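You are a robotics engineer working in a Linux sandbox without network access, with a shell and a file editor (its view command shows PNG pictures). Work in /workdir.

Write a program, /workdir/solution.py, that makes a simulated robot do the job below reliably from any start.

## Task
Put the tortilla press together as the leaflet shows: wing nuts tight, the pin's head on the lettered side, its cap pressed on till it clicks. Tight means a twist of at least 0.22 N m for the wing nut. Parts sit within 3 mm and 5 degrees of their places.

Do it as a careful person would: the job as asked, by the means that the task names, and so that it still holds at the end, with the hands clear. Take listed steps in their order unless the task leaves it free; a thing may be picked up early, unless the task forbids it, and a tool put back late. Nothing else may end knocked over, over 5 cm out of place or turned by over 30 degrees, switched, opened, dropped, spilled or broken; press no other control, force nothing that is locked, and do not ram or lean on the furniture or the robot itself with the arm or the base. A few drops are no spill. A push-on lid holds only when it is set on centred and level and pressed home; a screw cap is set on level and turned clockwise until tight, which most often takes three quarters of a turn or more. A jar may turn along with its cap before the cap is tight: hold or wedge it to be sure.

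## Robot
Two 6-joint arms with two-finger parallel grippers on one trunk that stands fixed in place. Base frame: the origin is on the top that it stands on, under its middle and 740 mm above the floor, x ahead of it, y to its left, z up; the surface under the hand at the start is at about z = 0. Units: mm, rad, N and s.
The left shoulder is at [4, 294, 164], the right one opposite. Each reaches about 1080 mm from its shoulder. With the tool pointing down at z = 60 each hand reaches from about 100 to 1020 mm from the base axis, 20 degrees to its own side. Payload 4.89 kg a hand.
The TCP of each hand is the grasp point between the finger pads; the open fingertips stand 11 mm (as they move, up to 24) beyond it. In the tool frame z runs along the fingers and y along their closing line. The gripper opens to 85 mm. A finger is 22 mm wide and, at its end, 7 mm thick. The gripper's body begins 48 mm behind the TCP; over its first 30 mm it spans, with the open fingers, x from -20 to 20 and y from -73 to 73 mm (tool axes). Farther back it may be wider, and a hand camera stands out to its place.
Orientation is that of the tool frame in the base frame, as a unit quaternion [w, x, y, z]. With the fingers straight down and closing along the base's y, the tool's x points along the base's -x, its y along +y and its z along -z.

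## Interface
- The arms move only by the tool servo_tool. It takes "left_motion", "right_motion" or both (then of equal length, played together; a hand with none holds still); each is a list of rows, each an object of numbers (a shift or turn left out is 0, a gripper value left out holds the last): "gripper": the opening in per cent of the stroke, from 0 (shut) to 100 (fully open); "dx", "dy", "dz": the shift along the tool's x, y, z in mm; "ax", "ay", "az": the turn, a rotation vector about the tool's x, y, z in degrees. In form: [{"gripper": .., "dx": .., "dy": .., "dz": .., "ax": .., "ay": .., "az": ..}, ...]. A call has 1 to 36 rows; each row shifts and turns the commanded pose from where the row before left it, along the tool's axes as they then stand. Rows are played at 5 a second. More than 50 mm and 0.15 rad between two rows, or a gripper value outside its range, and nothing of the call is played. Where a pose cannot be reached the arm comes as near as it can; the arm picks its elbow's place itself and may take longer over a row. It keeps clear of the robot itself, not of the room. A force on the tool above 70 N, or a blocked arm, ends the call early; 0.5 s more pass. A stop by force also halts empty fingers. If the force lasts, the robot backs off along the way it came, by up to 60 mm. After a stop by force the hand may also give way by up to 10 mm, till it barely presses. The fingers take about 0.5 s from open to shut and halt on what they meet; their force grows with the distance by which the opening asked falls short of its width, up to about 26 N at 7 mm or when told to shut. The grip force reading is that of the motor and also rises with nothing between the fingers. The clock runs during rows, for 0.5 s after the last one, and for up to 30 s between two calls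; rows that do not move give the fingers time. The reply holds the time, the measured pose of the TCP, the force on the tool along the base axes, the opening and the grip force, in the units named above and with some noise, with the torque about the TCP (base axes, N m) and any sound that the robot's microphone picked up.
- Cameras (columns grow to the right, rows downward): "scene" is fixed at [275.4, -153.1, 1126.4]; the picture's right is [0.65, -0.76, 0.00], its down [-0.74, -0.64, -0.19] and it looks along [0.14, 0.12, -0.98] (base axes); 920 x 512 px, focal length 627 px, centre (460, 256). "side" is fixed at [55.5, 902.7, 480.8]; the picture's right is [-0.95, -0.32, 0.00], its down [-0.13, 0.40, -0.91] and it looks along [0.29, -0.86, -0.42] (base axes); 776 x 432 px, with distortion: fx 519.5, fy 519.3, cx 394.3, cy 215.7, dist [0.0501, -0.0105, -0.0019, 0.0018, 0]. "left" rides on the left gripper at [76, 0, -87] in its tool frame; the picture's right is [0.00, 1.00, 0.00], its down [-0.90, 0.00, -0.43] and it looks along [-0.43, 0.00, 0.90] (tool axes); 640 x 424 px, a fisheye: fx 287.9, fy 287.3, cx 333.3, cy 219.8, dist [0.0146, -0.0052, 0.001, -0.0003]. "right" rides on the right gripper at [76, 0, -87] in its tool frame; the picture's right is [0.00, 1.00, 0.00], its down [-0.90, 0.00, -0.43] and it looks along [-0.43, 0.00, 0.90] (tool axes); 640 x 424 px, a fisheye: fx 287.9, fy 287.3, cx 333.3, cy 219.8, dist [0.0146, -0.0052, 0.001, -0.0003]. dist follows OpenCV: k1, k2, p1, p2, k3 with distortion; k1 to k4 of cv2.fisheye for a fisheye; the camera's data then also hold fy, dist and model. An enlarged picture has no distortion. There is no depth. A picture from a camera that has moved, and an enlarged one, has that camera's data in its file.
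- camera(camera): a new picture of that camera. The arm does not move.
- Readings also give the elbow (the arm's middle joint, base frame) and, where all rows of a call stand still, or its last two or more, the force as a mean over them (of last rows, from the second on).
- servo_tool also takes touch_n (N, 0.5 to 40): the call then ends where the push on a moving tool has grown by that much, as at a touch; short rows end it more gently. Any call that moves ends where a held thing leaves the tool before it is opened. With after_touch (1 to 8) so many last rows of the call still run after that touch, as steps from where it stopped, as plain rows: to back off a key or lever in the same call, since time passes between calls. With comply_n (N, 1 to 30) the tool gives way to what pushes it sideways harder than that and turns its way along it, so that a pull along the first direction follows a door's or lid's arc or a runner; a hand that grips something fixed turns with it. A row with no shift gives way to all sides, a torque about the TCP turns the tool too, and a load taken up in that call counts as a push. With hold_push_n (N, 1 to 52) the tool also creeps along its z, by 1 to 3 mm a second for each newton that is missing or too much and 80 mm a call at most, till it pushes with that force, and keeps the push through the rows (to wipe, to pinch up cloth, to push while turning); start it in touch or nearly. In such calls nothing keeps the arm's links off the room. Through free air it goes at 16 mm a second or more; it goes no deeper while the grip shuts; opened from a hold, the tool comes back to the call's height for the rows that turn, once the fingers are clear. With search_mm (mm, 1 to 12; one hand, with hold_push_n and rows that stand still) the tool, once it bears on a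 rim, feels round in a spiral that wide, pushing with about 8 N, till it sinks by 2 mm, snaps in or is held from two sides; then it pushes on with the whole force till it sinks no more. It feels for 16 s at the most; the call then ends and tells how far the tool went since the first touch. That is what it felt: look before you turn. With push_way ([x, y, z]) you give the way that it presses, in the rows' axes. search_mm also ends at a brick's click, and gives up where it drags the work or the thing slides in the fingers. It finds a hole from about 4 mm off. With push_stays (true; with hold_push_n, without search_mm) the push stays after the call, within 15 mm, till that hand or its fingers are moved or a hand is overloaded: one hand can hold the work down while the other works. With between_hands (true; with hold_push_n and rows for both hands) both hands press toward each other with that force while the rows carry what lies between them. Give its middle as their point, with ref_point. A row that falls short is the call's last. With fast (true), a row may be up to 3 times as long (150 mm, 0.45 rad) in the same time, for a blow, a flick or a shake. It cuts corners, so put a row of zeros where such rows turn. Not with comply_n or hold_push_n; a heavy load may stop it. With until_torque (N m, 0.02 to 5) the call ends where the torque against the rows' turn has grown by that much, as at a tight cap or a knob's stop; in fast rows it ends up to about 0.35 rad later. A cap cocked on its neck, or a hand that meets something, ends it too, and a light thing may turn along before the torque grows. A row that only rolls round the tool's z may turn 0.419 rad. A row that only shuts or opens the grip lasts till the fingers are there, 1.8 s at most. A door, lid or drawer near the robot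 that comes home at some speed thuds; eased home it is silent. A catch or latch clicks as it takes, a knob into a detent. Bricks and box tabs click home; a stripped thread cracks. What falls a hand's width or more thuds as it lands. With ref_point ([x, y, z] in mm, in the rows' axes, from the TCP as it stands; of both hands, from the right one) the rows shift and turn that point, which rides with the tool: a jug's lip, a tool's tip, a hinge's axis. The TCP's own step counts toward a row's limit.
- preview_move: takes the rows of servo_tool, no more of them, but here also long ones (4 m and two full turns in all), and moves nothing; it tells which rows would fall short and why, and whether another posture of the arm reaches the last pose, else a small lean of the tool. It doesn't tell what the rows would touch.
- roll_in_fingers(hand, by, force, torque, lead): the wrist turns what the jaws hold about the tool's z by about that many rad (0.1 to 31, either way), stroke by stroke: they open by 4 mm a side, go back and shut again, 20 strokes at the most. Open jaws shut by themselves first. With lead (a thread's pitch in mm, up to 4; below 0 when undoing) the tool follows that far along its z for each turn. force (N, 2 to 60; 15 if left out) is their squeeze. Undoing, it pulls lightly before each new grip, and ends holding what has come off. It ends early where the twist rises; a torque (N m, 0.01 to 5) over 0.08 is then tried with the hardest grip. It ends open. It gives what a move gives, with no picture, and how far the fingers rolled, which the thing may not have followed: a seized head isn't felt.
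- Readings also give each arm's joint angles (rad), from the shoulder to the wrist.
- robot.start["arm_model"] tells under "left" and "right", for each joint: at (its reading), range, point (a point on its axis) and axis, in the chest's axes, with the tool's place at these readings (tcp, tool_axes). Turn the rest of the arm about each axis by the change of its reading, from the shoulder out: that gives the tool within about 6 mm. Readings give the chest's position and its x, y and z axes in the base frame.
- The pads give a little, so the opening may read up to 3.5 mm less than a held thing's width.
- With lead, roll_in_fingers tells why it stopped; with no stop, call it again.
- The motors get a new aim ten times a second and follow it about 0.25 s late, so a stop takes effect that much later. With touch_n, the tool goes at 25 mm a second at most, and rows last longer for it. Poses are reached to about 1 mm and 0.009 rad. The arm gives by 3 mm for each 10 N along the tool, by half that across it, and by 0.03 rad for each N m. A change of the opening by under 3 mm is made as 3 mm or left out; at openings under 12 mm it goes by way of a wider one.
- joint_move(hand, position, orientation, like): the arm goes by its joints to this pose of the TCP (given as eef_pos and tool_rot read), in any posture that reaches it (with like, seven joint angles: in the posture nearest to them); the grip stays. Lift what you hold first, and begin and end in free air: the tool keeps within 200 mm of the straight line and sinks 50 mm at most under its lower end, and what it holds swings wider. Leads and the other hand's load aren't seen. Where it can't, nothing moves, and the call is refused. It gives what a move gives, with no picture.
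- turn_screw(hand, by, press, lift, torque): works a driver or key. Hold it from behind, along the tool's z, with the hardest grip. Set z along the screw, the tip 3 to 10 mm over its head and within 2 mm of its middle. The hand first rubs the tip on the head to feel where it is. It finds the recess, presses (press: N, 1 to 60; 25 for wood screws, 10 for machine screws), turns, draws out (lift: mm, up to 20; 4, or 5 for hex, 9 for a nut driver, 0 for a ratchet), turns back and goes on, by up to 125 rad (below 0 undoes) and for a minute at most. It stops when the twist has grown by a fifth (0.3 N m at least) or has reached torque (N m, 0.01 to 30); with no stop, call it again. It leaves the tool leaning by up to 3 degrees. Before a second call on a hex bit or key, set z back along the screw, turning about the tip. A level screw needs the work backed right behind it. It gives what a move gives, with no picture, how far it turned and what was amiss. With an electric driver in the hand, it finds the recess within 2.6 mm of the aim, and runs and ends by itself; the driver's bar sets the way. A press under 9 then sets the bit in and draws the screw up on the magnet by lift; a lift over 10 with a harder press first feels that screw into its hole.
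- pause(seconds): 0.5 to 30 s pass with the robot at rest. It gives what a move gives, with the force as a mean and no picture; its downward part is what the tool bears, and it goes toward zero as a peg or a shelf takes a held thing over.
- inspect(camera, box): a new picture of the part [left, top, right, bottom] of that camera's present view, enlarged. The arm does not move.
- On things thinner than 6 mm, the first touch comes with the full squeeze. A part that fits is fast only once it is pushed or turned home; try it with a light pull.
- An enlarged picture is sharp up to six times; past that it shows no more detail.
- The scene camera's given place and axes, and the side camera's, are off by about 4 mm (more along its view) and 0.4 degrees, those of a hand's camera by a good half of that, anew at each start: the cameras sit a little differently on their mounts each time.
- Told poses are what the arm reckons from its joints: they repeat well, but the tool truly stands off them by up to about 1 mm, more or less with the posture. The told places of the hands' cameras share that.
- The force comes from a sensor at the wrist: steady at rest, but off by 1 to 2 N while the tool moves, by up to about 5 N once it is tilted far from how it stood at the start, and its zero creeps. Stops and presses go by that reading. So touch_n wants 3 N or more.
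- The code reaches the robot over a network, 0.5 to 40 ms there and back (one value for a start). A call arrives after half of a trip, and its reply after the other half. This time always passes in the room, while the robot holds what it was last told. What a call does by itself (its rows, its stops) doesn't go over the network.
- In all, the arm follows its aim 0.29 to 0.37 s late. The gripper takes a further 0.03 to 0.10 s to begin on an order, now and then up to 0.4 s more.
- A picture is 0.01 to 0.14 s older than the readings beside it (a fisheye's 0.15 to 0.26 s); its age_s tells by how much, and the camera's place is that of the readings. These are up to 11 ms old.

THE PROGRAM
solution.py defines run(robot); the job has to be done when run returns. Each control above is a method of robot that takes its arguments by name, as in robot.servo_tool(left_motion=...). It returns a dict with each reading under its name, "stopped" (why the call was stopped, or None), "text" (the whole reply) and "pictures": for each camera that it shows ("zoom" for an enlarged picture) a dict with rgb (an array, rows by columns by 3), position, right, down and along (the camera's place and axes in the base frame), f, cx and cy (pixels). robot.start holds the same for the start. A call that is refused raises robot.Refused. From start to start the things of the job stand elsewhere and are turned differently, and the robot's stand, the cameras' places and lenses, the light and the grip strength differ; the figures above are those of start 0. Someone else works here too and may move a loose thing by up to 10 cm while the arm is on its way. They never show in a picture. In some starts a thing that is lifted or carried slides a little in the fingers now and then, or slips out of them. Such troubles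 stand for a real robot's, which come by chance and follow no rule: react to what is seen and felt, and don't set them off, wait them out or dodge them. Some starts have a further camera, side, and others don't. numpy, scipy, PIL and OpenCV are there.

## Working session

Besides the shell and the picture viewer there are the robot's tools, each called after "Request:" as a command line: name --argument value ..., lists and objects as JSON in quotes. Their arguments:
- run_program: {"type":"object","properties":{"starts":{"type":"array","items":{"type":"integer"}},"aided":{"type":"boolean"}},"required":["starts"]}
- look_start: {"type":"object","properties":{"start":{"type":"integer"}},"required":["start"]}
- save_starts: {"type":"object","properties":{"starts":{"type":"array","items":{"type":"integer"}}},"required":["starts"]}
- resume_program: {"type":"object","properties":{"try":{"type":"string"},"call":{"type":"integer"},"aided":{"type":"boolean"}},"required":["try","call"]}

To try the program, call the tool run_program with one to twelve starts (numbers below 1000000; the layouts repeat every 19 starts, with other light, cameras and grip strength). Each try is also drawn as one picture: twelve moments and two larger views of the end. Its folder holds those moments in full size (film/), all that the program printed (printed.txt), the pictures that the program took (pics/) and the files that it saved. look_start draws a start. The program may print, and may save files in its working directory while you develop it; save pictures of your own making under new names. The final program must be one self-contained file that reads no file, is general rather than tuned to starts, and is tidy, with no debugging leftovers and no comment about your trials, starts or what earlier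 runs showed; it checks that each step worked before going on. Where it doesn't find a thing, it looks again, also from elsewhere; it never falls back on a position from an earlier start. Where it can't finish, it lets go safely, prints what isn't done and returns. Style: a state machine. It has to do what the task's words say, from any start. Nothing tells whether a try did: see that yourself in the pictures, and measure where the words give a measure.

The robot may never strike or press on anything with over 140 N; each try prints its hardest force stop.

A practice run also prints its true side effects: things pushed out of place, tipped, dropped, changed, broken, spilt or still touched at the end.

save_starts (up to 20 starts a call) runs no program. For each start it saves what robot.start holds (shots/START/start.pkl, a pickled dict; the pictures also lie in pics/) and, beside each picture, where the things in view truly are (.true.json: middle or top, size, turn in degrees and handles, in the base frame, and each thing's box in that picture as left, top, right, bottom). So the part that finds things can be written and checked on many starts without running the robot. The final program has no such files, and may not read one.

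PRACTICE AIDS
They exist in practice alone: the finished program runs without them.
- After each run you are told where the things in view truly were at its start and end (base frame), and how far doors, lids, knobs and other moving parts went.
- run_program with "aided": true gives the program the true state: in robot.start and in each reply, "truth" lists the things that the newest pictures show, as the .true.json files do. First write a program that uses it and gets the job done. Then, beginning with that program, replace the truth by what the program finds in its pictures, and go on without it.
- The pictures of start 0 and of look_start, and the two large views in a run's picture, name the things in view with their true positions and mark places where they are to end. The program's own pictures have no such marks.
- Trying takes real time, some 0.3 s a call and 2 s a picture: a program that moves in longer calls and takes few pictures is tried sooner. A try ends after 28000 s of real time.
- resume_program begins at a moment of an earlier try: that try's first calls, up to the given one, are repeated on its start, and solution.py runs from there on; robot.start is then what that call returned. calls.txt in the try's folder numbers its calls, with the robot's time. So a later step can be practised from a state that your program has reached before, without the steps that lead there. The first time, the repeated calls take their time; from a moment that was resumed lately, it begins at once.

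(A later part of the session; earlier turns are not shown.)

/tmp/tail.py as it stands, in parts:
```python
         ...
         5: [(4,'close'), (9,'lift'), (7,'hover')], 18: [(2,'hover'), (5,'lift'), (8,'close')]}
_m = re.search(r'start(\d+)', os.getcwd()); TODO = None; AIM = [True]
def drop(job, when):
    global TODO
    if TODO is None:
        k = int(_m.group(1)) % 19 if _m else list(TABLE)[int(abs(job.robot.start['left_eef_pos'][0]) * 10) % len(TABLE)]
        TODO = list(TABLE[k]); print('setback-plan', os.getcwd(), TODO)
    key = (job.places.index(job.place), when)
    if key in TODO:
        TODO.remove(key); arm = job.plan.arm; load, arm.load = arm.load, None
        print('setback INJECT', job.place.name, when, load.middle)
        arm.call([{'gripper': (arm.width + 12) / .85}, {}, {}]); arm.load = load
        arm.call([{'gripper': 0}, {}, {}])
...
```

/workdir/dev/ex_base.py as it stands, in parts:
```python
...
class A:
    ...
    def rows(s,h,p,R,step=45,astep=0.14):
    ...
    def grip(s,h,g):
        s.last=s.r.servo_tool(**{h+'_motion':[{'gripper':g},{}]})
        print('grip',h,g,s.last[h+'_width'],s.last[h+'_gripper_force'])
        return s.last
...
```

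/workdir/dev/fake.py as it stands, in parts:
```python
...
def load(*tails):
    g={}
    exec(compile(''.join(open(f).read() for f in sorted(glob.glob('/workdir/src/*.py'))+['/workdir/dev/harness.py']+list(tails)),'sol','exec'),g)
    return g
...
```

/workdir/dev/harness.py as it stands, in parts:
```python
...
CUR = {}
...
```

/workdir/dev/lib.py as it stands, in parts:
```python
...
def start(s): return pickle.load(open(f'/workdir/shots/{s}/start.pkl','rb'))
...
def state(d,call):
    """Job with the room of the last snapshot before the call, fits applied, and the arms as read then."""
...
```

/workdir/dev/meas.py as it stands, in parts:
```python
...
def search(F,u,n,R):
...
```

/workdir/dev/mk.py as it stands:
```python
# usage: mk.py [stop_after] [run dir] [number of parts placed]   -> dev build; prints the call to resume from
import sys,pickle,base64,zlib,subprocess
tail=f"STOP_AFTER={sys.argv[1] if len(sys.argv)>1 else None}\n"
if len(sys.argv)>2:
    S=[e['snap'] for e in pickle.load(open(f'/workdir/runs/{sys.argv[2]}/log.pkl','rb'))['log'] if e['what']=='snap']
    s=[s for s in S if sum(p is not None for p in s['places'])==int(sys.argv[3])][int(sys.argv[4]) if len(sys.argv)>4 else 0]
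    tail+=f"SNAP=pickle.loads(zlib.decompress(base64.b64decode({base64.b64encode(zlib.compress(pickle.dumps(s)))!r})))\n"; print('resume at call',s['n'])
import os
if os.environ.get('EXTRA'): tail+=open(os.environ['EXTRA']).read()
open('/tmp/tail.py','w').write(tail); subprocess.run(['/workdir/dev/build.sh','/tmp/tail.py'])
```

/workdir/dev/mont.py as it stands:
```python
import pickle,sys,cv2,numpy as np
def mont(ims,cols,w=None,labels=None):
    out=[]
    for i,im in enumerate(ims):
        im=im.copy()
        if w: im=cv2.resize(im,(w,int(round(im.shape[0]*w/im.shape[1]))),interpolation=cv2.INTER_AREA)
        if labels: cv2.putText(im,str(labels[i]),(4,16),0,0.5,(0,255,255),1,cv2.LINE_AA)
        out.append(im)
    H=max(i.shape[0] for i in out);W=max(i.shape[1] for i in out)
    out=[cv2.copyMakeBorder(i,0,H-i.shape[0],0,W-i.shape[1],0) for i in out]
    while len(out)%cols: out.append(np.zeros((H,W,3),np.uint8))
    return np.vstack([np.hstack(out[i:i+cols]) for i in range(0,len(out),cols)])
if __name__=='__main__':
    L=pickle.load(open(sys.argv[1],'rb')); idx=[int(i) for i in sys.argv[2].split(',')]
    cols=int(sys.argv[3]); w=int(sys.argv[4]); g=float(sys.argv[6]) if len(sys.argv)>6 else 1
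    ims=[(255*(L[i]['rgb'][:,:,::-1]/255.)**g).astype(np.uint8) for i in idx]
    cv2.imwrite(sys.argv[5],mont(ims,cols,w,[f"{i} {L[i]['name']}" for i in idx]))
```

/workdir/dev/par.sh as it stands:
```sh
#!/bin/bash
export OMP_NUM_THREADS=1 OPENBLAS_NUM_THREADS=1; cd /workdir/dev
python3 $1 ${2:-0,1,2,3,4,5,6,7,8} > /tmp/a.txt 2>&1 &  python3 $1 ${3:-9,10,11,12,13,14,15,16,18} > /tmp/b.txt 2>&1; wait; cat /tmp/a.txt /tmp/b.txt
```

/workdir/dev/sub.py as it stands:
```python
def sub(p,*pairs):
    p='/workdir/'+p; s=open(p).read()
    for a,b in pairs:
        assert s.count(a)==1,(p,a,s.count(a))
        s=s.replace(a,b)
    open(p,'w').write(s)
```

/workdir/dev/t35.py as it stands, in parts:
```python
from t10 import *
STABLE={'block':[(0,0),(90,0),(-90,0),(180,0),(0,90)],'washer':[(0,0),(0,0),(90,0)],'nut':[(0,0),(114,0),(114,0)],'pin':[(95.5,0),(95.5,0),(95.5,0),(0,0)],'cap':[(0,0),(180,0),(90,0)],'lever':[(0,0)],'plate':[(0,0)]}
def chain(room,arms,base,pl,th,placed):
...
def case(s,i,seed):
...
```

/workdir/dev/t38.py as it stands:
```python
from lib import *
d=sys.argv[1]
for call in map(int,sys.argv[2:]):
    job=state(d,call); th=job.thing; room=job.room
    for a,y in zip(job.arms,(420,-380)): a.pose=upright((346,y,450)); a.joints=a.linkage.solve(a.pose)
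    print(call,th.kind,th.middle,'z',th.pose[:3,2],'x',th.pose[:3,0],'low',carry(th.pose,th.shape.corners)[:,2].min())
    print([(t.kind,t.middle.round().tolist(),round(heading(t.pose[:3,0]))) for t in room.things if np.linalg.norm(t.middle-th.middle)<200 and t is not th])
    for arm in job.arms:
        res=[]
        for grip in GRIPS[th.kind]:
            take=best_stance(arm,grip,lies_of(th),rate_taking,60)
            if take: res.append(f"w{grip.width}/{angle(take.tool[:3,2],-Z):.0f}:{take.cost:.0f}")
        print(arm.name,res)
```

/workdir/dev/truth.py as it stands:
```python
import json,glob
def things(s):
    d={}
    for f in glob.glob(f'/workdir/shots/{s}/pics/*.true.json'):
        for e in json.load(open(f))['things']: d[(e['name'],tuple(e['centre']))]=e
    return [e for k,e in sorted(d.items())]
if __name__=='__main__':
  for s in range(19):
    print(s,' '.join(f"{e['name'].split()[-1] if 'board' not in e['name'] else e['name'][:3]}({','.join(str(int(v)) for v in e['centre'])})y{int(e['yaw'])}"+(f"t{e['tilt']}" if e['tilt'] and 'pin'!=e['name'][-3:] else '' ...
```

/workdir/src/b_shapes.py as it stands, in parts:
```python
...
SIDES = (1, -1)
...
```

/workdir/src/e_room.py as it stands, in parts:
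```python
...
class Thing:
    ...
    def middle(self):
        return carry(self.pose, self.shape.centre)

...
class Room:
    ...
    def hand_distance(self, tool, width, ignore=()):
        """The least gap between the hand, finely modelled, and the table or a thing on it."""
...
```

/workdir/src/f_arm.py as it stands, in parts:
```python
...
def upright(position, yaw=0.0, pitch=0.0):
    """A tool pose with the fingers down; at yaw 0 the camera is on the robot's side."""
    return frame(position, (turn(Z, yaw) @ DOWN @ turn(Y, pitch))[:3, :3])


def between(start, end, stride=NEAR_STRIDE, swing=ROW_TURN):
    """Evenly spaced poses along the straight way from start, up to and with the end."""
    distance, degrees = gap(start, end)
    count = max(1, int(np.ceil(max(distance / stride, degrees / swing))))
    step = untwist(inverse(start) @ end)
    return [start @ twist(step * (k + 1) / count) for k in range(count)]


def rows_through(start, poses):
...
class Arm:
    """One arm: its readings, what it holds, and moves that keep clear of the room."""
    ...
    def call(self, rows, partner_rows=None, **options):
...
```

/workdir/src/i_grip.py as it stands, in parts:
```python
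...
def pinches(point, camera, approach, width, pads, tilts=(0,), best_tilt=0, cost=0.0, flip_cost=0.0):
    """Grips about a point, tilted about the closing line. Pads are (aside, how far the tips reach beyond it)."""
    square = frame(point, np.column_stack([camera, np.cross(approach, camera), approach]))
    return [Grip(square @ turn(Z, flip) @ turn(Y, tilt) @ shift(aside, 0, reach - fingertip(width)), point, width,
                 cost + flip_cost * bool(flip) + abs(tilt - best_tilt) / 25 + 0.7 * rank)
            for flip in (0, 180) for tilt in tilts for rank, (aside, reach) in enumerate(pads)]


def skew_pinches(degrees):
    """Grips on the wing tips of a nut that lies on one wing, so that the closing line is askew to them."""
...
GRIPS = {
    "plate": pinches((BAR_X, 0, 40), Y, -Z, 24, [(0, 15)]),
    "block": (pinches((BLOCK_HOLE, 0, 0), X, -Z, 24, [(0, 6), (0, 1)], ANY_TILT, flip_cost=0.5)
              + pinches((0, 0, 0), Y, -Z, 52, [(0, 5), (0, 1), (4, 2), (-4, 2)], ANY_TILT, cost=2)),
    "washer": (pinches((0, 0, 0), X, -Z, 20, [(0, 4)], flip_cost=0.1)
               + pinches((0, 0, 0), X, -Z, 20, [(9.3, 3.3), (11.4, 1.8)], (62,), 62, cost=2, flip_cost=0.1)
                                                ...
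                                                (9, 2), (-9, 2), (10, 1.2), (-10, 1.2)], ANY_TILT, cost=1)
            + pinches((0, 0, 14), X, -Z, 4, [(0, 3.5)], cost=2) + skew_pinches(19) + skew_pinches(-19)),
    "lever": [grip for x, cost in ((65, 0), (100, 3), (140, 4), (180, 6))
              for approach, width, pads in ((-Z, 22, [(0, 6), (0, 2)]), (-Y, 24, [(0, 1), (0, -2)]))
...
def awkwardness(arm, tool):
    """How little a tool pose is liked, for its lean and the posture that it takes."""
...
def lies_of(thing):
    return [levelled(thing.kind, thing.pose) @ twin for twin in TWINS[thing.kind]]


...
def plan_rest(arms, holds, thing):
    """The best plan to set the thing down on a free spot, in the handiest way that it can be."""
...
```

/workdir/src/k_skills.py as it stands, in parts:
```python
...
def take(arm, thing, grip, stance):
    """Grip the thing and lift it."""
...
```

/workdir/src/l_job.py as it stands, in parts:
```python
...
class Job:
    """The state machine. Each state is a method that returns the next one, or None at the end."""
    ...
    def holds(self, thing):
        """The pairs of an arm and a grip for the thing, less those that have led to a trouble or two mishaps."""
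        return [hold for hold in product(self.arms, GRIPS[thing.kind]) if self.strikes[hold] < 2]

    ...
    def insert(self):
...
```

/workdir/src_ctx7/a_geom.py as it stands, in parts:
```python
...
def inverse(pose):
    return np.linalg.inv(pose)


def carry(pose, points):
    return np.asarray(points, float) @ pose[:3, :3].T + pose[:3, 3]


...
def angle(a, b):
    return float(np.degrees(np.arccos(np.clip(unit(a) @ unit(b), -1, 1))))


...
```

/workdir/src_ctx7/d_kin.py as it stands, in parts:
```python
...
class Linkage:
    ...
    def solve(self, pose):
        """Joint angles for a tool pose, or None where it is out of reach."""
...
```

```bash
cd /workdir; cat dev/build.sh; cat dev/lib.py; ls /tmp/room*.pkl /tmp/small*.pkl | wc -l; sed -i "s/'nut':\[(0,0),(114,0),(114,0)\]/'nut':[(0,0),(114,0),(114,0),(90,19)]/; s/'lever':\[(0,0)\]/'lever':[(0,0),(90,0)]/" dev/t35.py; time dev/par.sh t10.py
```

```text
#!/bin/bash
# usage: build.sh [dev tail file]   (no argument: the final program)
cd /workdir
if [ -z "$1" ]; then cat src/*.py > solution.py; else cat src/*.py dev/harness.py "$@" > solution.py; fi
python3 -c "import ast;ast.parse(open('solution.py').read())" && wc -l solution.py
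import glob,pickle,json,sys,os,time
sys.path.insert(0,'/workdir/dev')
exec(compile(''.join(open(f).read() for f in sorted(glob.glob('/workdir/src/*.py'))),'all','exec'))
from mont import mont
def start(s): return pickle.load(open(f'/workdir/shots/{s}/start.pkl','rb'))
def campose(p):
    R=np.column_stack([p['right'],p['down'],p['along']]); u,_,v=np.linalg.svd(R); return frame(p['position'],u@v)
def draw(view,items,g=.7):
    im=np.ascontiguousarray((255*(view.rgb[:,:,::-1]/255.)**g).astype(np.uint8))
    for it in items:
        shape,pose=it[:2]; thing=it[2] if len(it)>2 else None
        for u in view.outline(shape,pose,thing)[1]: cv2.circle(im,tuple(int(v) for v in u*16),14,(0,255,0),-1,cv2.LINE_AA,4)
    return im
from truth import things
def ortho_p(p,x0=-200,x1=850,y0=-850,y1=750,res=3,z=0):
    xs=np.arange(x1,x0,-res);ys=np.arange(y1,y0,-res)
    P=np.stack(np.broadcast_arrays(xs[:,None],ys[None,:],z),-1).astype(float)
    c=carry(inverse(campose(p)),P.reshape(-1,3))
    if p.get('model','')=='fisheye' or (p.get('dist') is not None and len(p['dist'])==4):
        r=np.hypot(c[:,0],c[:,1]);th=np.arctan2(r,c[:,2]);k=p['dist']
        td=th*(1+k[0]*th**2+k[1]*th**4+k[2]*th**6+k[3]*th**8)
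        u=c[:,:2]*(td/np.maximum(r,1e-9))[:,None]*(p['f'],p['fy'])+(p['cx'],p['cy'])
    else: u=c[:,:2]/np.maximum(c[:,2:],1)*p['f']+(p['cx'],p['cy'])
    u=(u-.5).reshape(len(xs),len(ys),2).astype(np.float32)
    return cv2.remap(np.ascontiguousarray(p['rgb'][:,:,::-1]),u[...,0],u[...,1],cv2.INTER_LINEAR)
def runlog(d):
    D=pickle.load(open(f'/workdir/runs/{d}/log.pkl','rb')); D['dir']=d; return D
def png(d,call):
    return np.ascontiguousarray(cv2.imread(pngs(d)[call])[:,:,::-1])
@lru_cache(None)
def pngs(d):
    fs=sorted((f for f in glob.glob(f'/workdir/runs/{d}/pics/*.png') if not os.path.basename(f).startswith('000')),key=lambda f:int(os.path.basename(f).split('_')[0]))
    cs=[c[0] for c in runlog(d)['calls'] if c[1] in('inspect','camera')]
    return dict(zip(cs[::-1],fs[::-1]))
def unpack(d,v,width=85):
    if 'in_hand' in v: return View(dict(rgb=png(d,v['call']),f=v['f'],cx=v['c'][0],cy=v['c'][1]),v['pose'],[(None,jaws(v['width'])[0],v['tool'])]+[(None,SHAPES[k],p) for k,p in v['in_hand']],v['capsules'])
    return View(dict(rgb=png(d,v['call']),f=v['f'],cx=v['c'][0],cy=v['c'][1]),v['pose'],[(None,jaws(width)[0],v['tool'])],[])
def gam(rgb,g=.7): return np.ascontiguousarray((255*(rgb[:,:,::-1]/255.)**g).astype(np.uint8))
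DATA={int(d.split('start')[1]):os.path.basename(d) for d in glob.glob('/workdir/runs/00[79]_start*')}
def surveys(d):
    D=runlog(d); out=[]; st=D['start']; Ls={h:Linkage(st['arm_model'][h],np.array(st['chest position'])) for h in('left','right')}
    for e in D['log']:
        if e['what']=='survey':
            v=unpack(d,e['view'])
            r=[c[3] for c in D['calls'] if c[0]<e['view']['call'] and c[1]=='servo_tool'][-1]
            v.capsules=np.vstack([MAST]+[Ls[h].capsules(np.delete(r[h+'_joint angles'],2))[0][:4] for h in Ls]); out.append(v)
    return out
KIND={'press base':'base','top plate':'plate','press lever':'lever','lever pin':'pin','bearing block':'block','pin cap':'cap','wing nut':'nut','press leaflet':'leaflet'}
def truths(d,kind):
    return [e for l in runlog(d)['log'] if l['what']=='truth' for e in l['things'] if KIND.get(e['name'],e['name'])==kind]
def wides(d):
    return [(dict(e['pic'],rgb=png(d,e['pic']['call'])),e['pose']) for e in runlog(d)['log'] if e['what']=='wide']

def camera_pose(picture):
    axes = np.column_stack([picture["right"], picture["down"], picture["along"]])
    return frame(picture["position"], Rotation.from_matrix(axes).as_matrix())



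def state(d,call):
    """Job with the room of the last snapshot before the call, fits applied, and the arms as read then."""
    D=runlog(d); snap=[e['snap'] for e in D['log'] if e['what']=='snap' and e['snap']['n']<=call][-1]
    class R:
        start={**D['start'],**snap['start']}; Refused=KeyError
    job=Job(R)
    for k,p,e in snap['things']: job.room.things.append(Thing(k,p)); job.room.things[-1].examined=e
    job.room.front,job.room.right=snap['walls']
    for p,i in zip(job.places,snap['places']): p.thing=None if i is None else job.room.things[i]
    job.place=next((p for p in job.places if not p.thing),None)
    for a,m in zip(job.arms,snap['mounts']): a.mount=m
    r=[c[3] for c in D['calls'] if c[0]<=call and c[1]=='servo_tool'][-1]
    for a in job.arms: a.note(r)
    for e in D['log']:
        if e['what']=='fit' and snap['n']<e['n']<=call and e['q']>.5:
            t=min(job.room.all(e['kind']),key=lambda t:np.linalg.norm(t.pose[:3,3]-e['before'][:3,3]))
            if e['kind']=='base': job.move_base(e['pose'])
            else: t.pose=e['pose']; job.thing=t
    return job
OWN_MARGIN,PARTNER_MARGIN,WALL_MARGIN,THING_MARGIN=MARGINS
def why(arm,joints,width=None):
    capsules,tool=arm.linkage.capsules(joints); hand=arm.hand(tool,width); whole=np.vstack([beads(capsules[2:]),hand])
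    return dict(own=round(separation(np.vstack([beads(capsules[5:]),hand]),capsules[:3])-OWN_MARGIN),own2=round(separation(hand,capsules[4:6])+12-OWN_MARGIN),
      mast=round(separation(whole,MAST)-PARTNER_MARGIN),partner=round(separation(whole,arm.partner.body())-PARTNER_MARGIN),wall=round(arm.room.wall_distance(whole)-WALL_MARGIN),
      thing=min((round(t.distance(whole)-THING_MARGIN),t.kind) for t in arm.room.things if t is not arm.load))
np.set_printoptions(precision=2,suppress=True,linewidth=200)
def view_at(d,n,job=None):
    D=runlog(d) if isinstance(d,str) else d; d=D['dir']
    snap=[e['snap'] for e in D['log'] if e['what']=='snap'][0]
    c=[c for c in D['calls'] if c[0]==n][0]; h=c[2]['camera']
    class R: start={**D['start'],**snap['start']}
    job=Job(R); r=[c[3] for c in D['calls'] if c[0]<=n and c[1]=='servo_tool'][-1]
    for a,m in zip(job.arms,snap['mounts']): a.mount=m; a.note(r)
    arm=job.arms[h=='right']; j=json.load(open(pngs(d)[n][:-3]+'json')); pic=dict(j,rgb=png(d,n))
    R.inspect=staticmethod(lambda **k: dict(pictures=dict(zoom=pic)))
    return arm.picture(c[2]['box'])
def survey_calls(d):
    cs=[c[0] for c in runlog(d)['calls'] if c[1]=='inspect' and list(c[2]['box'])==[203,0,463,258]]
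    return [cs[i:i+5] for i in range(0,len(cs),5)]
36
0 |pl l|bl r|bl r|wa r|wa r|STAGE0@[195.   0.] l w14 g1 t1.8/1 p0.7/0|nu r|nu r|le l w22 g7 t2.4/16 p1.1/15|pi r|ca r w20 g2 t4.2/59 p4.1/30 29
1 |pl l|bl r|bl r|wa r|wa r|nu r|nu r|le l|pi l|ca r 13
2 |pl l|bl r|bl r|wa r|wa r|STAGE0@[ 495. -375.] r w14 g2 t3.4/21 p1.8/30|nu r|nu r|le l|pi r|ca r w20 g2 t3.2/46 p4.2/45 28
3 |pl l|bl r|bl r|wa r|wa r|STAGE0@[ 495. -300.] r w36 g3 t2.0/1 p0.7/0|nu r|STAGE0@[ 495. -325.] r w36 g2 t1.7/15 p0.8/15|nu r|le l w22 g2 t4.5/45 p2.9/45|pi r|ca r 16
4 |pl l|bl r|bl l|wa r|wa r|STAGE0@[ 495. -400.] r w36 g2 t1.9/14 p0.8/15|nu r|nu r|le l w22 g6 t3.4/31 p1.4/30|pi l w22 g2 t3.7/15 p3.0/0|ca r w20 g3 t12.4/44 p4.0/45 47
5 |pl l|bl r|bl r|wa r|wa r|STAGE0@[170.  25.] r w14 g2 t1.6/7 p1.8/30|nu l|nu r|le l w22 g7 t2.7/16 p1.0/15|pi r|ca r w20 g2 t2.7/46 p4.2/45 37
6 |pl l|bl r|bl r|wa r|wa r|nu r|nu r|le l|STAGE96@[ 518. -464.] r w22 g2 t3.1/15 p0.9/20|pi r|ca r w20 g2 t3.2/46 p3.7/45 33
7 |pl l|bl l|STAGE90@[195.   0.] r w52 g6 t1.5/15 p0.8/15|STAGE0@[470. 350.] l w52 g4 t2.5/45 p2.3/45|bl l|wa r|wa l|STAGE0@[ 520. -400.] r w14 g1 t2.1/38 p1.2/15|nu r|STAGE0@[195.   0.] r w14 g1 t2.6/15 p1.0/15|nu l|le l|pi r|ca r 38
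8 |pl l|bl r|bl r|wa r|wa r|STAGE0@[ 495. -350.] r w36 g2 t1.8/15 p0.8/15|nu r|STAGE0@[ 495. -350.] r w36 g2 t1.8/16 p0.8/15|nu r|le r|STAGE96@[ 518. -514.] r w22 g2 t2.8/15 p0.9/20|pi r|ca r w20 g2 t4.4/60 p3.6/30 44
9 |pl l|bl r|STAGE15@[ 495. -375.] r w52 g4 t1.5/30 p2.1/45|bl r|wa r|wa r|STAGE114@[ 490. -317.] r w36 g11 t2.6/6 p1.9/6|STAGE20@[ 492. -348.] r w36 g8 t3.5/54 p1.9/40|nu r|nu r|le l w22 g7 t2.3/18 p1.4/15|STAGE96@[ 518. -514.] r w22 g2 t2.9/15 p0.9/20|pi r|ca l w20 g2 t5.0/46 p2.9/45 62
10 |pl l|STAGE90@[170.   0.] r w52 g6 t1.6/5 p0.7/0|STAGE0@[470. 350.] l w52 g4 t2.5/45 p2.3/45|bl l|bl r|wa r|wa r|nu r|nu r|le NONE|pi l w22 g2 t4.2/15 p3.0/0|ca l w20 g2 t2.8/46 p4.2/47 46
11 |pl l|bl r|bl r|wa r|wa r|STAGE0@[ 470. -225.] r w36 g2 t1.8/15 p0.8/15|nu r|nu l|le l|pi l w22 g2 t3.8/15 p2.9/0|ca r w20 g2 t4.0/59 p4.0/30 25
12 |pl l|bl r|bl r|wa r|wa r|nu r|STAGE0@[ 495. -350.] r w36 g2 t1.8/15 p0.8/15|nu r|le l w22 g8 t2.7/30 p1.6/30|STAGE96@[ 518. -464.] r w22 g2 t3.1/15 p0.9/20|pi r|ca r w20 g2 t3.3/46 p3.9/45 36
13 |pl l|bl r|bl r|wa r|wa r|nu r|nu r|le l|pi r w22 g2 t4.1/15 p2.5/0|ca r w20 g2 t4.4/59 p4.1/30 33
14 |pl l|bl r|bl r|wa r|wa r|nu r|nu r|le l w22 g7 t7.0/20 p1.1/15|pi l w22 g2 t4.5/15 p2.8/0|ca l w20 g2 t3.1/45 p4.2/47 30
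15 |pl l|STAGE0@[ 495. -300.] r w52 g3 t3.8/33 p1.2/30|bl r|bl r|wa r|wa r|nu r|STAGE0@[ 470. -275.] r w36 g2 t2.9/30 p1.2/30|nu r|le l w22 g8 t6.5/45 p2.4/45|STAGE96@[ 518. -439.] r w22 g2 t3.1/15 p0.9/20|pi r|ca l 41
16 |pl l|bl r|STAGE90@[470. 350.] r w52 g7 t4.0/30 p2.9/30|STAGE0@[470. 350.] l w52 g4 t2.6/45 p2.3/45|bl l|wa r|wa r|STAGE0@[ 470. -225.] r w14 g1 t3.1/16 p1.0/15|nu r|nu r|le l|pi l w22 g2 t4.0/15 p2.9/0|ca r 29
18 |pl l|bl r|bl l|wa r|wa r|nu l|nu r|le l|pi l w22 g2 t3.8/15 p2.9/0|ca r w20 g2 t3.2/46 p4.1/45 19
real	5m23.036s
user	10m5.414s
sys	0m0.321s
```

```bash
cd /workdir; cat > dev/inj2.py <<'EOF'

import os, re
# place index -> share of the carrying way at which the part is let fall
TABLE = {0: [(7, .85), (3, .5)], 1: [(0, .8), (5, .4)], 2: [(7, .5), (9, .8)], 3: [(1, .8), (7, .15)], 15: [(0, .45), (6, .85)],
         16: [(7, .7), (8, .8)], 18: [(2, .4), (5, .9), (4, .85)], 5: [(8, .4), (2, .9)], 12: [(0, .92), (9, .35)], 13: [(7, .95), (6, .6)]}
_m = re.search(r'start(\d+)', os.getcwd()); TODO = list(TABLE.get(int(_m.group(1)) % 19, [])) if _m else []
_align, _follow = Job.align, Arm.follow
def align(self):
    hit = [e for e in TODO if e[0] == self.places.index(self.place)]
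    if hit: TODO.remove(hit[0]); CUR['drop'] = hit[0][1]
    return _align(self)
def follow(self, poses):
    share = CUR.pop('drop', None) if self.load else None
    if share is None: return _follow(self, poses)
    steps = [step for start, end in zip([self.pose] + poses, poses) for step in between(start, end, 49.5, 8.5)]
    k = max(1, int(share * len(steps))); rows = rows_through(self.pose, steps[:k]); load, self.load = self.load, None
    if len(rows) > 30: self.call(rows[:-25]); rows = rows[-25:]
    self.call(rows + [{'gripper': (self.width + 14) / .85}, {}, {}]); self.load = load
    print('setback INJECT', load.kind, share, carry(self.pose @ self.hold, load.shape.centre).round())
    self.call([{'gripper': 0}, {}, {}])
    return _follow(self, steps[k - 1:])
Job.align, Arm.follow = align, follow
EOF
EXTRA=dev/inj2.py python3 dev/mk.py None; python3 -c "
for s in range(1026,1045): print(s,s%19,end='; ')"; cd dev; export OMP_NUM_THREADS=1 OPENBLAS_NUM_THREADS=1; python3 t38.py 035_start1009 297 536
```

```text
2577 solution.py
1026 0; 1027 1; 1028 2; 1029 3; 1030 4; 1031 5; 1032 6; 1033 7; 1034 8; 1035 9; 1036 10; 1037 11; 1038 12; 1039 13; 1040 14; 1041 15; 1042 16; 1043 17; 1044 18; 297 nut [ 240.21 -357.4    11.56] z [-0.15  0.01  0.99] x [0.98 0.1  0.15] low 0.6028459859708086
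[('fittings board', [367.0, -245.0, 11.0], -86), ('pin', [384.0, -309.0, 21.0], 94)]
left ['w14/36:7', 'w14/36:6', 'w14/36:7', 'w14/36:6']
right ['w14/36:7', 'w14/21:6', 'w14/21:4', 'w14/21:5', 'w14/21:3', 'w14/36:5', 'w14/36:7', 'w14/21:6', 'w14/21:4', 'w14/21:5', 'w14/21:3', 'w14/36:5', 'w35/44:4', 'w35/44:5', 'w35/44:5', 'w35/44:4']
536 nut [ 471.95 -360.92    7.4 ] z [-1.   -0.02  0.01] x [ 0.02 -0.94 -0.33] low -0.20293829764200488
[('fittings board', [367.0, -246.0, 11.0], -85), ('cap', [532.0, -263.0, 8.0], -1)]
left []
right []
```

```bash
cd /workdir/dev; export OMP_NUM_THREADS=1 OPENBLAS_NUM_THREADS=1; cat ../src/b_shapes.py | sed -n 1,153p; cat > t41.py <<'EOF'
from lib import *
job=state('035_start1009',536); th=job.thing; room=job.room
for a,y in zip(job.arms,(420,-380)): a.pose=upright((346,y,450)); a.joints=a.linkage.solve(a.pose)
arm=job.arms[1]
for g in GRIPS['nut']:
    for lie in lies_of(th):
        tool=lie@g.tool
        if abs(tool[2,1])<.4 and angle(tool[:3,2],-Z)<66:
            d=[room.hand_distance(tool,g.width+m) for m in (14,7,4)]
            if max(d)>-1.2: print(g.width,round(angle(tool[:3,2],-Z)),round(tool[2,1],2),carry(inverse(g.tool),g.point),np.round(d,2),round(room.hand_distance(tool,g.width+7,[th]),2),round(awkwardness(arm,tool),1))
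EOF
python3 t41.py
```

```text
# ---------------------------------------------------------------- the parts (mm)

SIDES = (1, -1)
BASE_TOP = 24.0
STUD_X, STUD_Y, STUD_TOP = 134.0, 56.0, 60.0
AXLE_X = 110.0
PIVOT_X, PIVOT_Z = -128.0, 92.0
POST_HALF = 31.0
BAR_X = -104.5
BLOCK_HOLE = 13.0
BLOCK_TOP = BASE_TOP + 24.0
PIN_HEAD, PIN_LENGTH = 16.0, 91.0
CAP_HEIGHT = 16.5
BOARD_TOP, RIDGE_TOP = 10.0, 18.0


def span(side, near, far):
    return sorted((side * near, side * far))


def stud_solid(side):
    return lathe([(3, BASE_TOP), (3, STUD_TOP - 1.2), (2, STUD_TOP)], 2, (STUD_X, side * STUD_Y))


def base_shape(whole=True):
    """Origin under the middle, x toward the studs, the lettering on the -y side; or its forked post alone."""
    cheek = [(-148, BASE_TOP), (-110, BASE_TOP), (-110, 104), (-118, 112), (-140, 112), (-148, 104)]
    post = [box((-148, -110), (-13, 13), (BASE_TOP, 80)), box((-148, -140.5), (-13, 13), (80, 92))]
    post += [prism(cheek, 1, *span(side, 13, POST_HALF)) for side in SIDES]
    holes = [rim(4.7, 1, side * level, side * facing, (PIVOT_X, PIVOT_Z))
             for side in SIDES for level, facing in ((POST_HALF, 1), (13, -1))]
    if not whole:
        return Shape(post, holes)
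    return Shape([slab((-150, 150), (-95, 95), (0, BASE_TOP), 2.7), *post, *map(stud_solid, SIDES)], holes, 2.0)


def plate_shape():
    """Origin under the middle of the axle, x from the bar toward the axle."""
    return Shape([slab((-210, -25), (-90, 90), (0, 18), 2.0),
                  box((BAR_X - 12, BAR_X + 12), (-70, 70), (18, 56)),
                  prism([(-28, 0)] + arc((0, 9), 9, -90, 90, 11) + [(-28, 18)], 1, -40, 40),
                  lathe([(4, -66), (4, 66)], 1, (0, 9))], spacing=2.0)


def block_shape():
    """Origin in the middle, x toward the hole, the notch below."""
    return Shape([box((-26, 26), (-12, 12), (1.5, 11.8)), box((-26, -15.75), (-12, 12), (-11.8, 1.5)),
                  box((-6.25, 26), (-12, 12), (-11.8, 1.5))],
                 [rim(3.7, 2, side * 11.8, side, (BLOCK_HOLE, 0)) for side in SIDES])


def washer_shape():
    return Shape([lathe([(10, -1), (10, 1)])], [rim(3.5, 2, side, side) for side in SIDES], 0.7)


def nut_shape():
    """Origin under the hub, the wings along x."""
    wing = np.array([(5.6, 1.2), (12, 3.1), (18, 11.3), (18, 17.3), (15.1, 20), (10.4, 19.3), (5.5, 8.8)])
    return Shape([lathe([(7, 0), (7, 8.4), (6.45, 9)])] + [prism(wing * (side, 1), 1, -1.8, 1.8) for side in SIDES],
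                 [rim(3.8, 2, 9, 1), rim(3.8, 2, 0, -1)], 0.7)


def lever_shape():
    """Origin in the hole, x toward the handle."""
    return Shape([prism([(250, -12), (250, 12)] + arc((0, 0), 12, 90, 270, 13), 1, -11, 11)],
                 [rim(4.6, 1, side * 11, side) for side in SIDES], 1.5)


def pin_shape():
    """Origin on the head's outer face, z toward the tip."""
    return Shape([lathe([(8, 0), (11, 3), (11, PIN_HEAD - 2), (9.2, PIN_HEAD)]),
                  lathe([(4, PIN_HEAD), (4, PIN_LENGTH - 2.8), (2.2, PIN_LENGTH)])], spacing=0.8)


def cap_shape():
    """Origin in the mouth, z toward the closed end."""
    return Shape([lathe([(10, 0), (10, CAP_HEIGHT - 3), (7, CAP_HEIGHT)])], [rim(5.5, 2, 0, -1)], 0.7)


def fittings_board_shape():
    """The board with two ridges for the washers and two cradles for the pin."""
    solids = [slab((-110, 110), (-120, 120), (0, BOARD_TOP), 1.5)]
    solids += [box((x - 4, x + 4), (0, 40), (BOARD_TOP, RIDGE_TOP)) for x in (-60, 0)]
    for y in (-6, 29):
        solids += [box((50, 80), (y - 4, y + 4), (BOARD_TOP, 17))]
        solids += [box(np.add(65, span(side, 4.6, 9.8)), (y - 4, y + 4), (17, 22)) for side in SIDES]
    return Shape(solids, spacing=2.0)


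SHAPES = {
    "base": base_shape(), "plate": plate_shape(), "block": block_shape(), "washer": washer_shape(),
    "nut": nut_shape(), "lever": lever_shape(), "pin": pin_shape(), "cap": cap_shape(),
    "fittings board": fittings_board_shape(),
    "plate board": Shape([slab((-145, 145), (-140, 140), (0, BOARD_TOP), 1.5)], spacing=3.0),
    "leaflet": Shape([prism([(0, 0), (193, 0), (193, 265)], 1, -210, 210)], spacing=4.0),
    "unseen": Shape([box((300, 900), (-800, 800), (0, 220))], spacing=50.0),
}
POST = base_shape(whole=False)
STUDS = {side: Shape([stud_solid(side)], spacing=0.5) for side in SIDES}
FLATS = {"base": BASE_TOP, "plate": 18.0, "fittings board": BOARD_TOP, "plate board": BOARD_TOP}


# ---------------------------------------------------------------- the gripper, in the tool frame

STROKE = 85.0
CAMERA_MOUNT = frame((76, 0, -87), np.array([[0, 1, 0], [-0.9025, 0, -0.4307], [-0.4307, 0, 0.9025]]).T)


def fingertip(width):
    """How far the fingertips stand beyond the TCP at this opening."""
    return float(np.sqrt(57.15 ** 2 - (width / 2 - 5.6) ** 2)) - 32.7


def finger_pads(width, rounded=False):
    """The pads look rounded, but meet things with square corners."""
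    half, tip = width / 2, fingertip(width)
    end = arc((6, tip - 5), 5, 0, 90, 5) + arc((-6, tip - 5), 5, 90, 180, 5) if rounded else [(11, tip), (-11, tip)]
    pad = [(-11, tip - 37.4), (11, tip - 37.4)] + end
    return [prism(pad, 1, *span(side, half + 0.15, half + 6.8)) for side in SIDES]


def finger_links(width):
    half, tip = width / 2, fingertip(width)
    wide = 65 + 0.2 * half
    link = np.array([(half, tip - 38), (half + 26, tip - 40), (half + 33, tip - 46), (wide, -60 - 0.6 * half),
                     (wide, -75 - 0.5 * half), (38, -100), (0, -100), (0, -48)])
    return ([box((-7.5, 7.5), span(side, half + 6.8, half + 14), (tip - 40, tip - 6.5)) for side in SIDES]
            + [prism(link * (side, 1), 0, -18, 18) for side in SIDES])


HOUSING = Shape([lathe([(38, -142), (38, -100)]), box((36, 101), (-20, 20), (-120, -83)),
                 box((-56, -30), (-18, 18), (-122, -84))], spacing=3.0)


@lru_cache(maxsize=None)
def jaws(width):
    """The fingers at a whole number of mm, and points all over the hand."""
    fingers = Shape(finger_pads(width) + finger_links(width), spacing=3.0)
    tips = Shape(finger_pads(width), spacing=0.7).skin
    return fingers, np.vstack([tips[tips[:, 2] > fingertip(width) - 16], fingers.points, HOUSING.skin])


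@lru_cache(maxsize=None)
def hand_balls(width):
    """Balls that cover the hand: rows of a middle and a radius."""
    half, tip = width / 2, fingertip(width)
    balls = [(0, 0, -121, 44), (0, 0, -72, 30), (54, 0, -101, 31), (84, 0, -101, 32), (-43, 0, -103, 29)]
    for side in SIDES:
        balls += [(0, side * (half + 5), tip - 8, 13.5), (0, side * (half + 6), tip - 27, 16),
                  (0, side * (half + 17), tip - 52, 26), (0, side * (40 + 0.3 * half), -66 - 0.55 * half, 32)]
    return np.array(balls, float)
```

```bash
cd /workdir/dev; export OMP_NUM_THREADS=1 OPENBLAS_NUM_THREADS=1; cat > t41.py <<'EOF'
from lib import *
job=state('035_start1009',536); th=job.thing; room=job.room
for a,y in zip(job.arms,(420,-380)): a.pose=upright((346,y,450)); a.joints=a.linkage.solve(a.pose)
arm=job.arms[1]
print(carry(th.pose,[(18,0,14.3),(-18,0,14.3)]))
for g in GRIPS['nut']:
    for lie in lies_of(th):
        tool=lie@g.tool
        if g.width==35 and abs(tool[2,1])<.2 and angle(tool[:3,2],-Z)<66:
            d=[room.hand_distance(tool,g.width+m) for m in (14,7,4)]
            print(g.width,round(angle(tool[:3,2],-Z)),round(tool[2,1],2),carry(inverse(g.tool),g.point),np.round(d,2),round(room.hand_distance(tool,g.width+7,[th]),2),round(awkwardness(arm,tool),1))
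print(sum(g.width==35 for g in GRIPS['nut']))
EOF
python3 t41.py
```

```text
[[ 467.95 -378.01    1.54]
 [ 467.35 -344.02   13.39]]
35 59 -0.0 [-0.  -0.  22.2] [-7.46 -8.01 -8.21] -8.01 inf
35 59 -0.0 [-10.3  -0.   22.5] [-4.83 -4.8  -4.96] -4.8 inf
35 44 -0.0 [ 0.   0.  22.2] [-5.49 -6.26 -6.54] -6.26 inf
35 44 -0.0 [-10.3   0.   22.5] [-4.91 -4.93 -4.83] -4.93 inf
35 29 -0.0 [ 0.   0.  22.2] [-4.97 -4.95 -4.68] -4.95 inf
35 29 -0.0 [-10.3  -0.   22.5] [-4.9  -4.84 -4.97] -4.84 2.2
35 14 -0.0 [-0.   0.  22.2] [-4.96 -4.6  -4.59] -4.6 1.8
35 14 -0.0 [-10.3   0.   22.5] [-4.86 -4.9  -4.77] -4.9 1.8
35 1 -0.0 [ 0.  -0.  22.2] [-4.6  -4.69 -4.49] -4.69 1.8
35 1 -0.0 [-10.3  -0.   22.5] [-4.75 -4.53 -4.64] -4.53 1.7
35 1 -0.0 [10.3 -0.  22.5] [-4.93 -4.63 -4.94] -4.63 1.8
35 16 -0.0 [-0.   0.  22.2] [-4.77 -4.9  -4.78] -4.9 2.0
35 16 -0.0 [10.3  0.  22.5] [-4.96 -4.92 -4.84] -4.92 2.0
35 31 -0.0 [-0.   0.  22.2] [-4.9  -4.8  -4.96] -4.8 2.5
35 31 -0.0 [10.3  0.  22.5] [-4.85 -4.81 -4.9 ] -4.81 2.5
35 46 -0.0 [-0.   0.  22.2] [-5.73 -6.48 -6.75] -6.48 inf
35 46 -0.0 [10.3  0.  22.5] [-4.89 -4.69 -4.62] -4.69 inf
35 59 0.0 [ 0.   0.  22.2] [-31.31 -31.31 -31.31] -31.31 inf
35 59 0.0 [10.3  0.  22.5] [-22.31 -22.31 -22.31] -22.31 inf
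35 44 0.0 [ 0.   0.  22.2] [-5.49 -6.26 -6.55] -6.26 inf
35 44 0.0 [10.3  0.  22.5] [-4.85 -4.68 -4.73] -4.68 inf
35 29 0.0 [-0.  -0.  22.2] [-4.65 -4.95 -4.94] -4.95 inf
35 29 0.0 [10.3  0.  22.5] [-4.77 -4.89 -4.97] -4.89 0.7
35 14 0.0 [ 0.  -0.  22.2] [-4.96 -4.68 -4.97] -4.68 0.3
35 14 0.0 [10.3 -0.  22.5] [-4.76 -4.82 -4.86] -4.82 0.3
35 1 0.0 [ 0.   0.  22.2] [-4.39 -4.37 -4.3 ] -4.37 0.2
35 1 0.0 [-10.3  -0.   22.5] [-4.84 -4.32 -4.62] -4.32 0.2
35 1 0.0 [10.3 -0.  22.5] [-4.54 -4.22 -4.33] -4.22 0.1
35 16 0.0 [ 0.  -0.  22.2] [-4.82 -4.95 -4.66] -4.95 0.3
35 16 0.0 [-10.3  -0.   22.5] [-4.88 -4.85 -4.92] -4.85 0.3
35 31 0.0 [ 0.  -0.  22.2] [-4.9  -4.8  -4.96] -4.8 0.7
35 31 0.0 [-10.3  -0.   22.5] [-4.85 -4.67 -4.95] -4.67 0.7
35 46 0.0 [-0.   0.  22.2] [-5.73 -6.48 -6.76] -6.48 1.4
35 46 0.0 [-10.3   0.   22.5] [-4.8  -4.84 -4.84] -4.84 1.4
35 59 0.0 [ 0.   0.  22.2] [-31.31 -31.31 -31.31] -31.31 inf
35 59 0.0 [10.3  0.  22.5] [-22.31 -22.31 -22.31] -22.31 inf
35 44 0.0 [-0.  -0.  22.2] [-5.49 -6.26 -6.55] -6.26 inf
35 44 0.0 [10.3 -0.  22.5] [-4.85 -4.68 -4.73] -4.68 inf
35 29 0.0 [-0.  -0.  22.2] [-4.65 -4.95 -4.94] -4.95 inf
35 29 0.0 [10.3  0.  22.5] [-4.77 -4.89 -4.97] -4.89 0.7
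35 14 0.0 [ 0.  -0.  22.2] [-4.96 -4.68 -4.97] -4.68 0.3
35 14 0.0 [10.3 -0.  22.5] [-4.76 -4.82 -4.86] -4.82 0.3
35 1 0.0 [ 0.   0.  22.2] [-4.39 -4.37 -4.3 ] -4.37 0.2
35 1 0.0 [-10.3   0.   22.5] [-4.84 -4.32 -4.62] -4.32 0.2
35 1 0.0 [10.3  0.  22.5] [-4.54 -4.22 -4.33] -4.22 0.1
35 16 0.0 [ 0.  -0.  22.2] [-4.82 -4.95 -4.66] -4.95 0.3
35 16 0.0 [-10.3  -0.   22.5] [-4.88 -4.85 -4.92] -4.85 0.3
35 31 0.0 [ 0.  -0.  22.2] [-4.9  -4.8  -4.96] -4.8 0.7
35 31 0.0 [-10.3  -0.   22.5] [-4.85 -4.67 -4.95] -4.67 0.7
35 46 0.0 [ 0.  -0.  22.2] [-5.73 -6.48 -6.76] -6.48 1.4
35 46 0.0 [-10.3  -0.   22.5] [-4.8  -4.84 -4.84] -4.84 1.4
35 59 -0.0 [-0.  -0.  22.2] [-7.46 -8.01 -8.21] -8.01 inf
35 59 -0.0 [-10.3  -0.   22.5] [-4.83 -4.8  -4.96] -4.8 inf
35 44 -0.0 [-0.  -0.  22.2] [-5.49 -6.26 -6.54] -6.26 inf
35 44 -0.0 [-10.3  -0.   22.5] [-4.91 -4.93 -4.83] -4.93 inf
35 29 -0.0 [ 0.   0.  22.2] [-4.97 -4.95 -4.68] -4.95 inf
35 29 -0.0 [-10.3  -0.   22.5] [-4.9  -4.84 -4.97] -4.84 2.2
35 14 -0.0 [ 0.   0.  22.2] [-4.96 -4.6  -4.59] -4.6 1.8
35 14 -0.0 [-10.3   0.   22.5] [-4.86 -4.9  -4.77] -4.9 1.8
35 1 -0.0 [ 0.  -0.  22.2] [-4.6  -4.69 -4.49] -4.69 1.8
35 1 -0.0 [-10.3   0.   22.5] [-4.75 -4.53 -4.64] -4.53 1.7
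35 1 -0.0 [10.3  0.  22.5] [-4.93 -4.63 -4.94] -4.63 1.8
35 16 -0.0 [ 0.   0.  22.2] [-4.77 -4.9  -4.78] -4.9 2.0
35 16 -0.0 [10.3  0.  22.5] [-4.96 -4.92 -4.84] -4.92 2.0
35 31 -0.0 [ 0.   0.  22.2] [-4.9  -4.8  -4.96] -4.8 2.5
35 31 -0.0 [10.3  0.  22.5] [-4.85 -4.81 -4.9 ] -4.81 2.5
35 46 -0.0 [ 0.  -0.  22.2] [-5.73 -6.48 -6.75] -6.48 inf
35 46 -0.0 [10.3 -0.  22.5] [-4.89 -4.69 -4.62] -4.69 inf
136
```

```bash
cd /workdir/dev; export OMP_NUM_THREADS=1 OPENBLAS_NUM_THREADS=1; cat > t42.py <<'EOF'
from lib import *
GRIPS['nut']+= [g for side in SIDES for g in pinches((0,0,9.7),X,side*Y,19.4,[(0,2.2)],cost=4)]
job=state('035_start1009',536); th=job.thing; room=job.room
for a,y in zip(job.arms,(420,-380)): a.pose=upright((346,y,450)); a.joints=a.linkage.solve(a.pose)
t0=time.time(); p=plan_rest(job.arms,job.holds(th),th); print(p and (p.arm.name,p.grip.width,p.take.cost,p.put.cost,p.put.part),time.time()-t0)
EOF
python3 t42.py; cat > t43.py <<'EOF'
from t35 import *
import t35
t35.STABLE['lever']=[(90,0)]
for s in map(int,sys.argv[1].split(',')):
    c=case(s,7,3)
    if c is None: continue
    t0=time.time(); m=c[4].middle.round()
    print(s,c[4].kind,c[6],m,chain(*c[:6]),round(time.time()-t0),flush=True)
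EOF
timeout 500 ./par.sh t43.py 0,1,3,5 7,12,15,18
```

```text
('right', 19.4, np.float64(3.6483568435327633), np.float64(1.0594624135877813), array([[ -0.46,  -0.15,   0.88, 161.23],
       [ -0.83,  -0.3 ,  -0.48,   4.8 ],
       [  0.33,  -0.94,   0.01,   7.47],
       [  0.  ,   0.  ,   0.  ,   1.  ]])) 14.253476619720459
0 lever (90, 0, -105) [194. 295.  11.] S28 ok 2
1 lever (90, 0, -73) [189. 357.  11.] S90 S28 ok 5
3 lever (90, 0, 82) [197. 329.  11.] S90 S28 ok 5
5 lever (90, 0, -75) [293. 380.  22.] S28 ok 2
7 lever (90, 0, -75) [212. 316.  11.] S28 ok 2
12 lever (90, 0, -95) [163. 441.  11.] NONE 3
15 lever (90, 0, -81) [269. 348.  22.] S28 ok 3
18 lever (90, 0, -79) [259.  89.  11.] S28 ok 2
```

```bash
cd /workdir; cat > /tmp/e.py <<'EOF'
import sys; sys.path.insert(0,'dev')
from sub import sub
sub('src/i_grip.py',('''            + pinches((0, 0, 14), X, -Z, 4, [(0, 3.5)], cost=2) + skew_pinches(19) + skew_pinches(-19)),''',
'''            + pinches((0, 0, 14), X, -Z, 4, [(0, 3.5)], cost=2) + skew_pinches(19) + skew_pinches(-19)
            + [grip for side in SIDES for grip in pinches((0, 0, 9.7), X, side * Y, 19, [(0, 2.2)], cost=5)]),'''))
EOF
python3 /tmp/e.py; EXTRA=dev/inj2.py python3 dev/mk.py None
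```

```text
2578 solution.py
```

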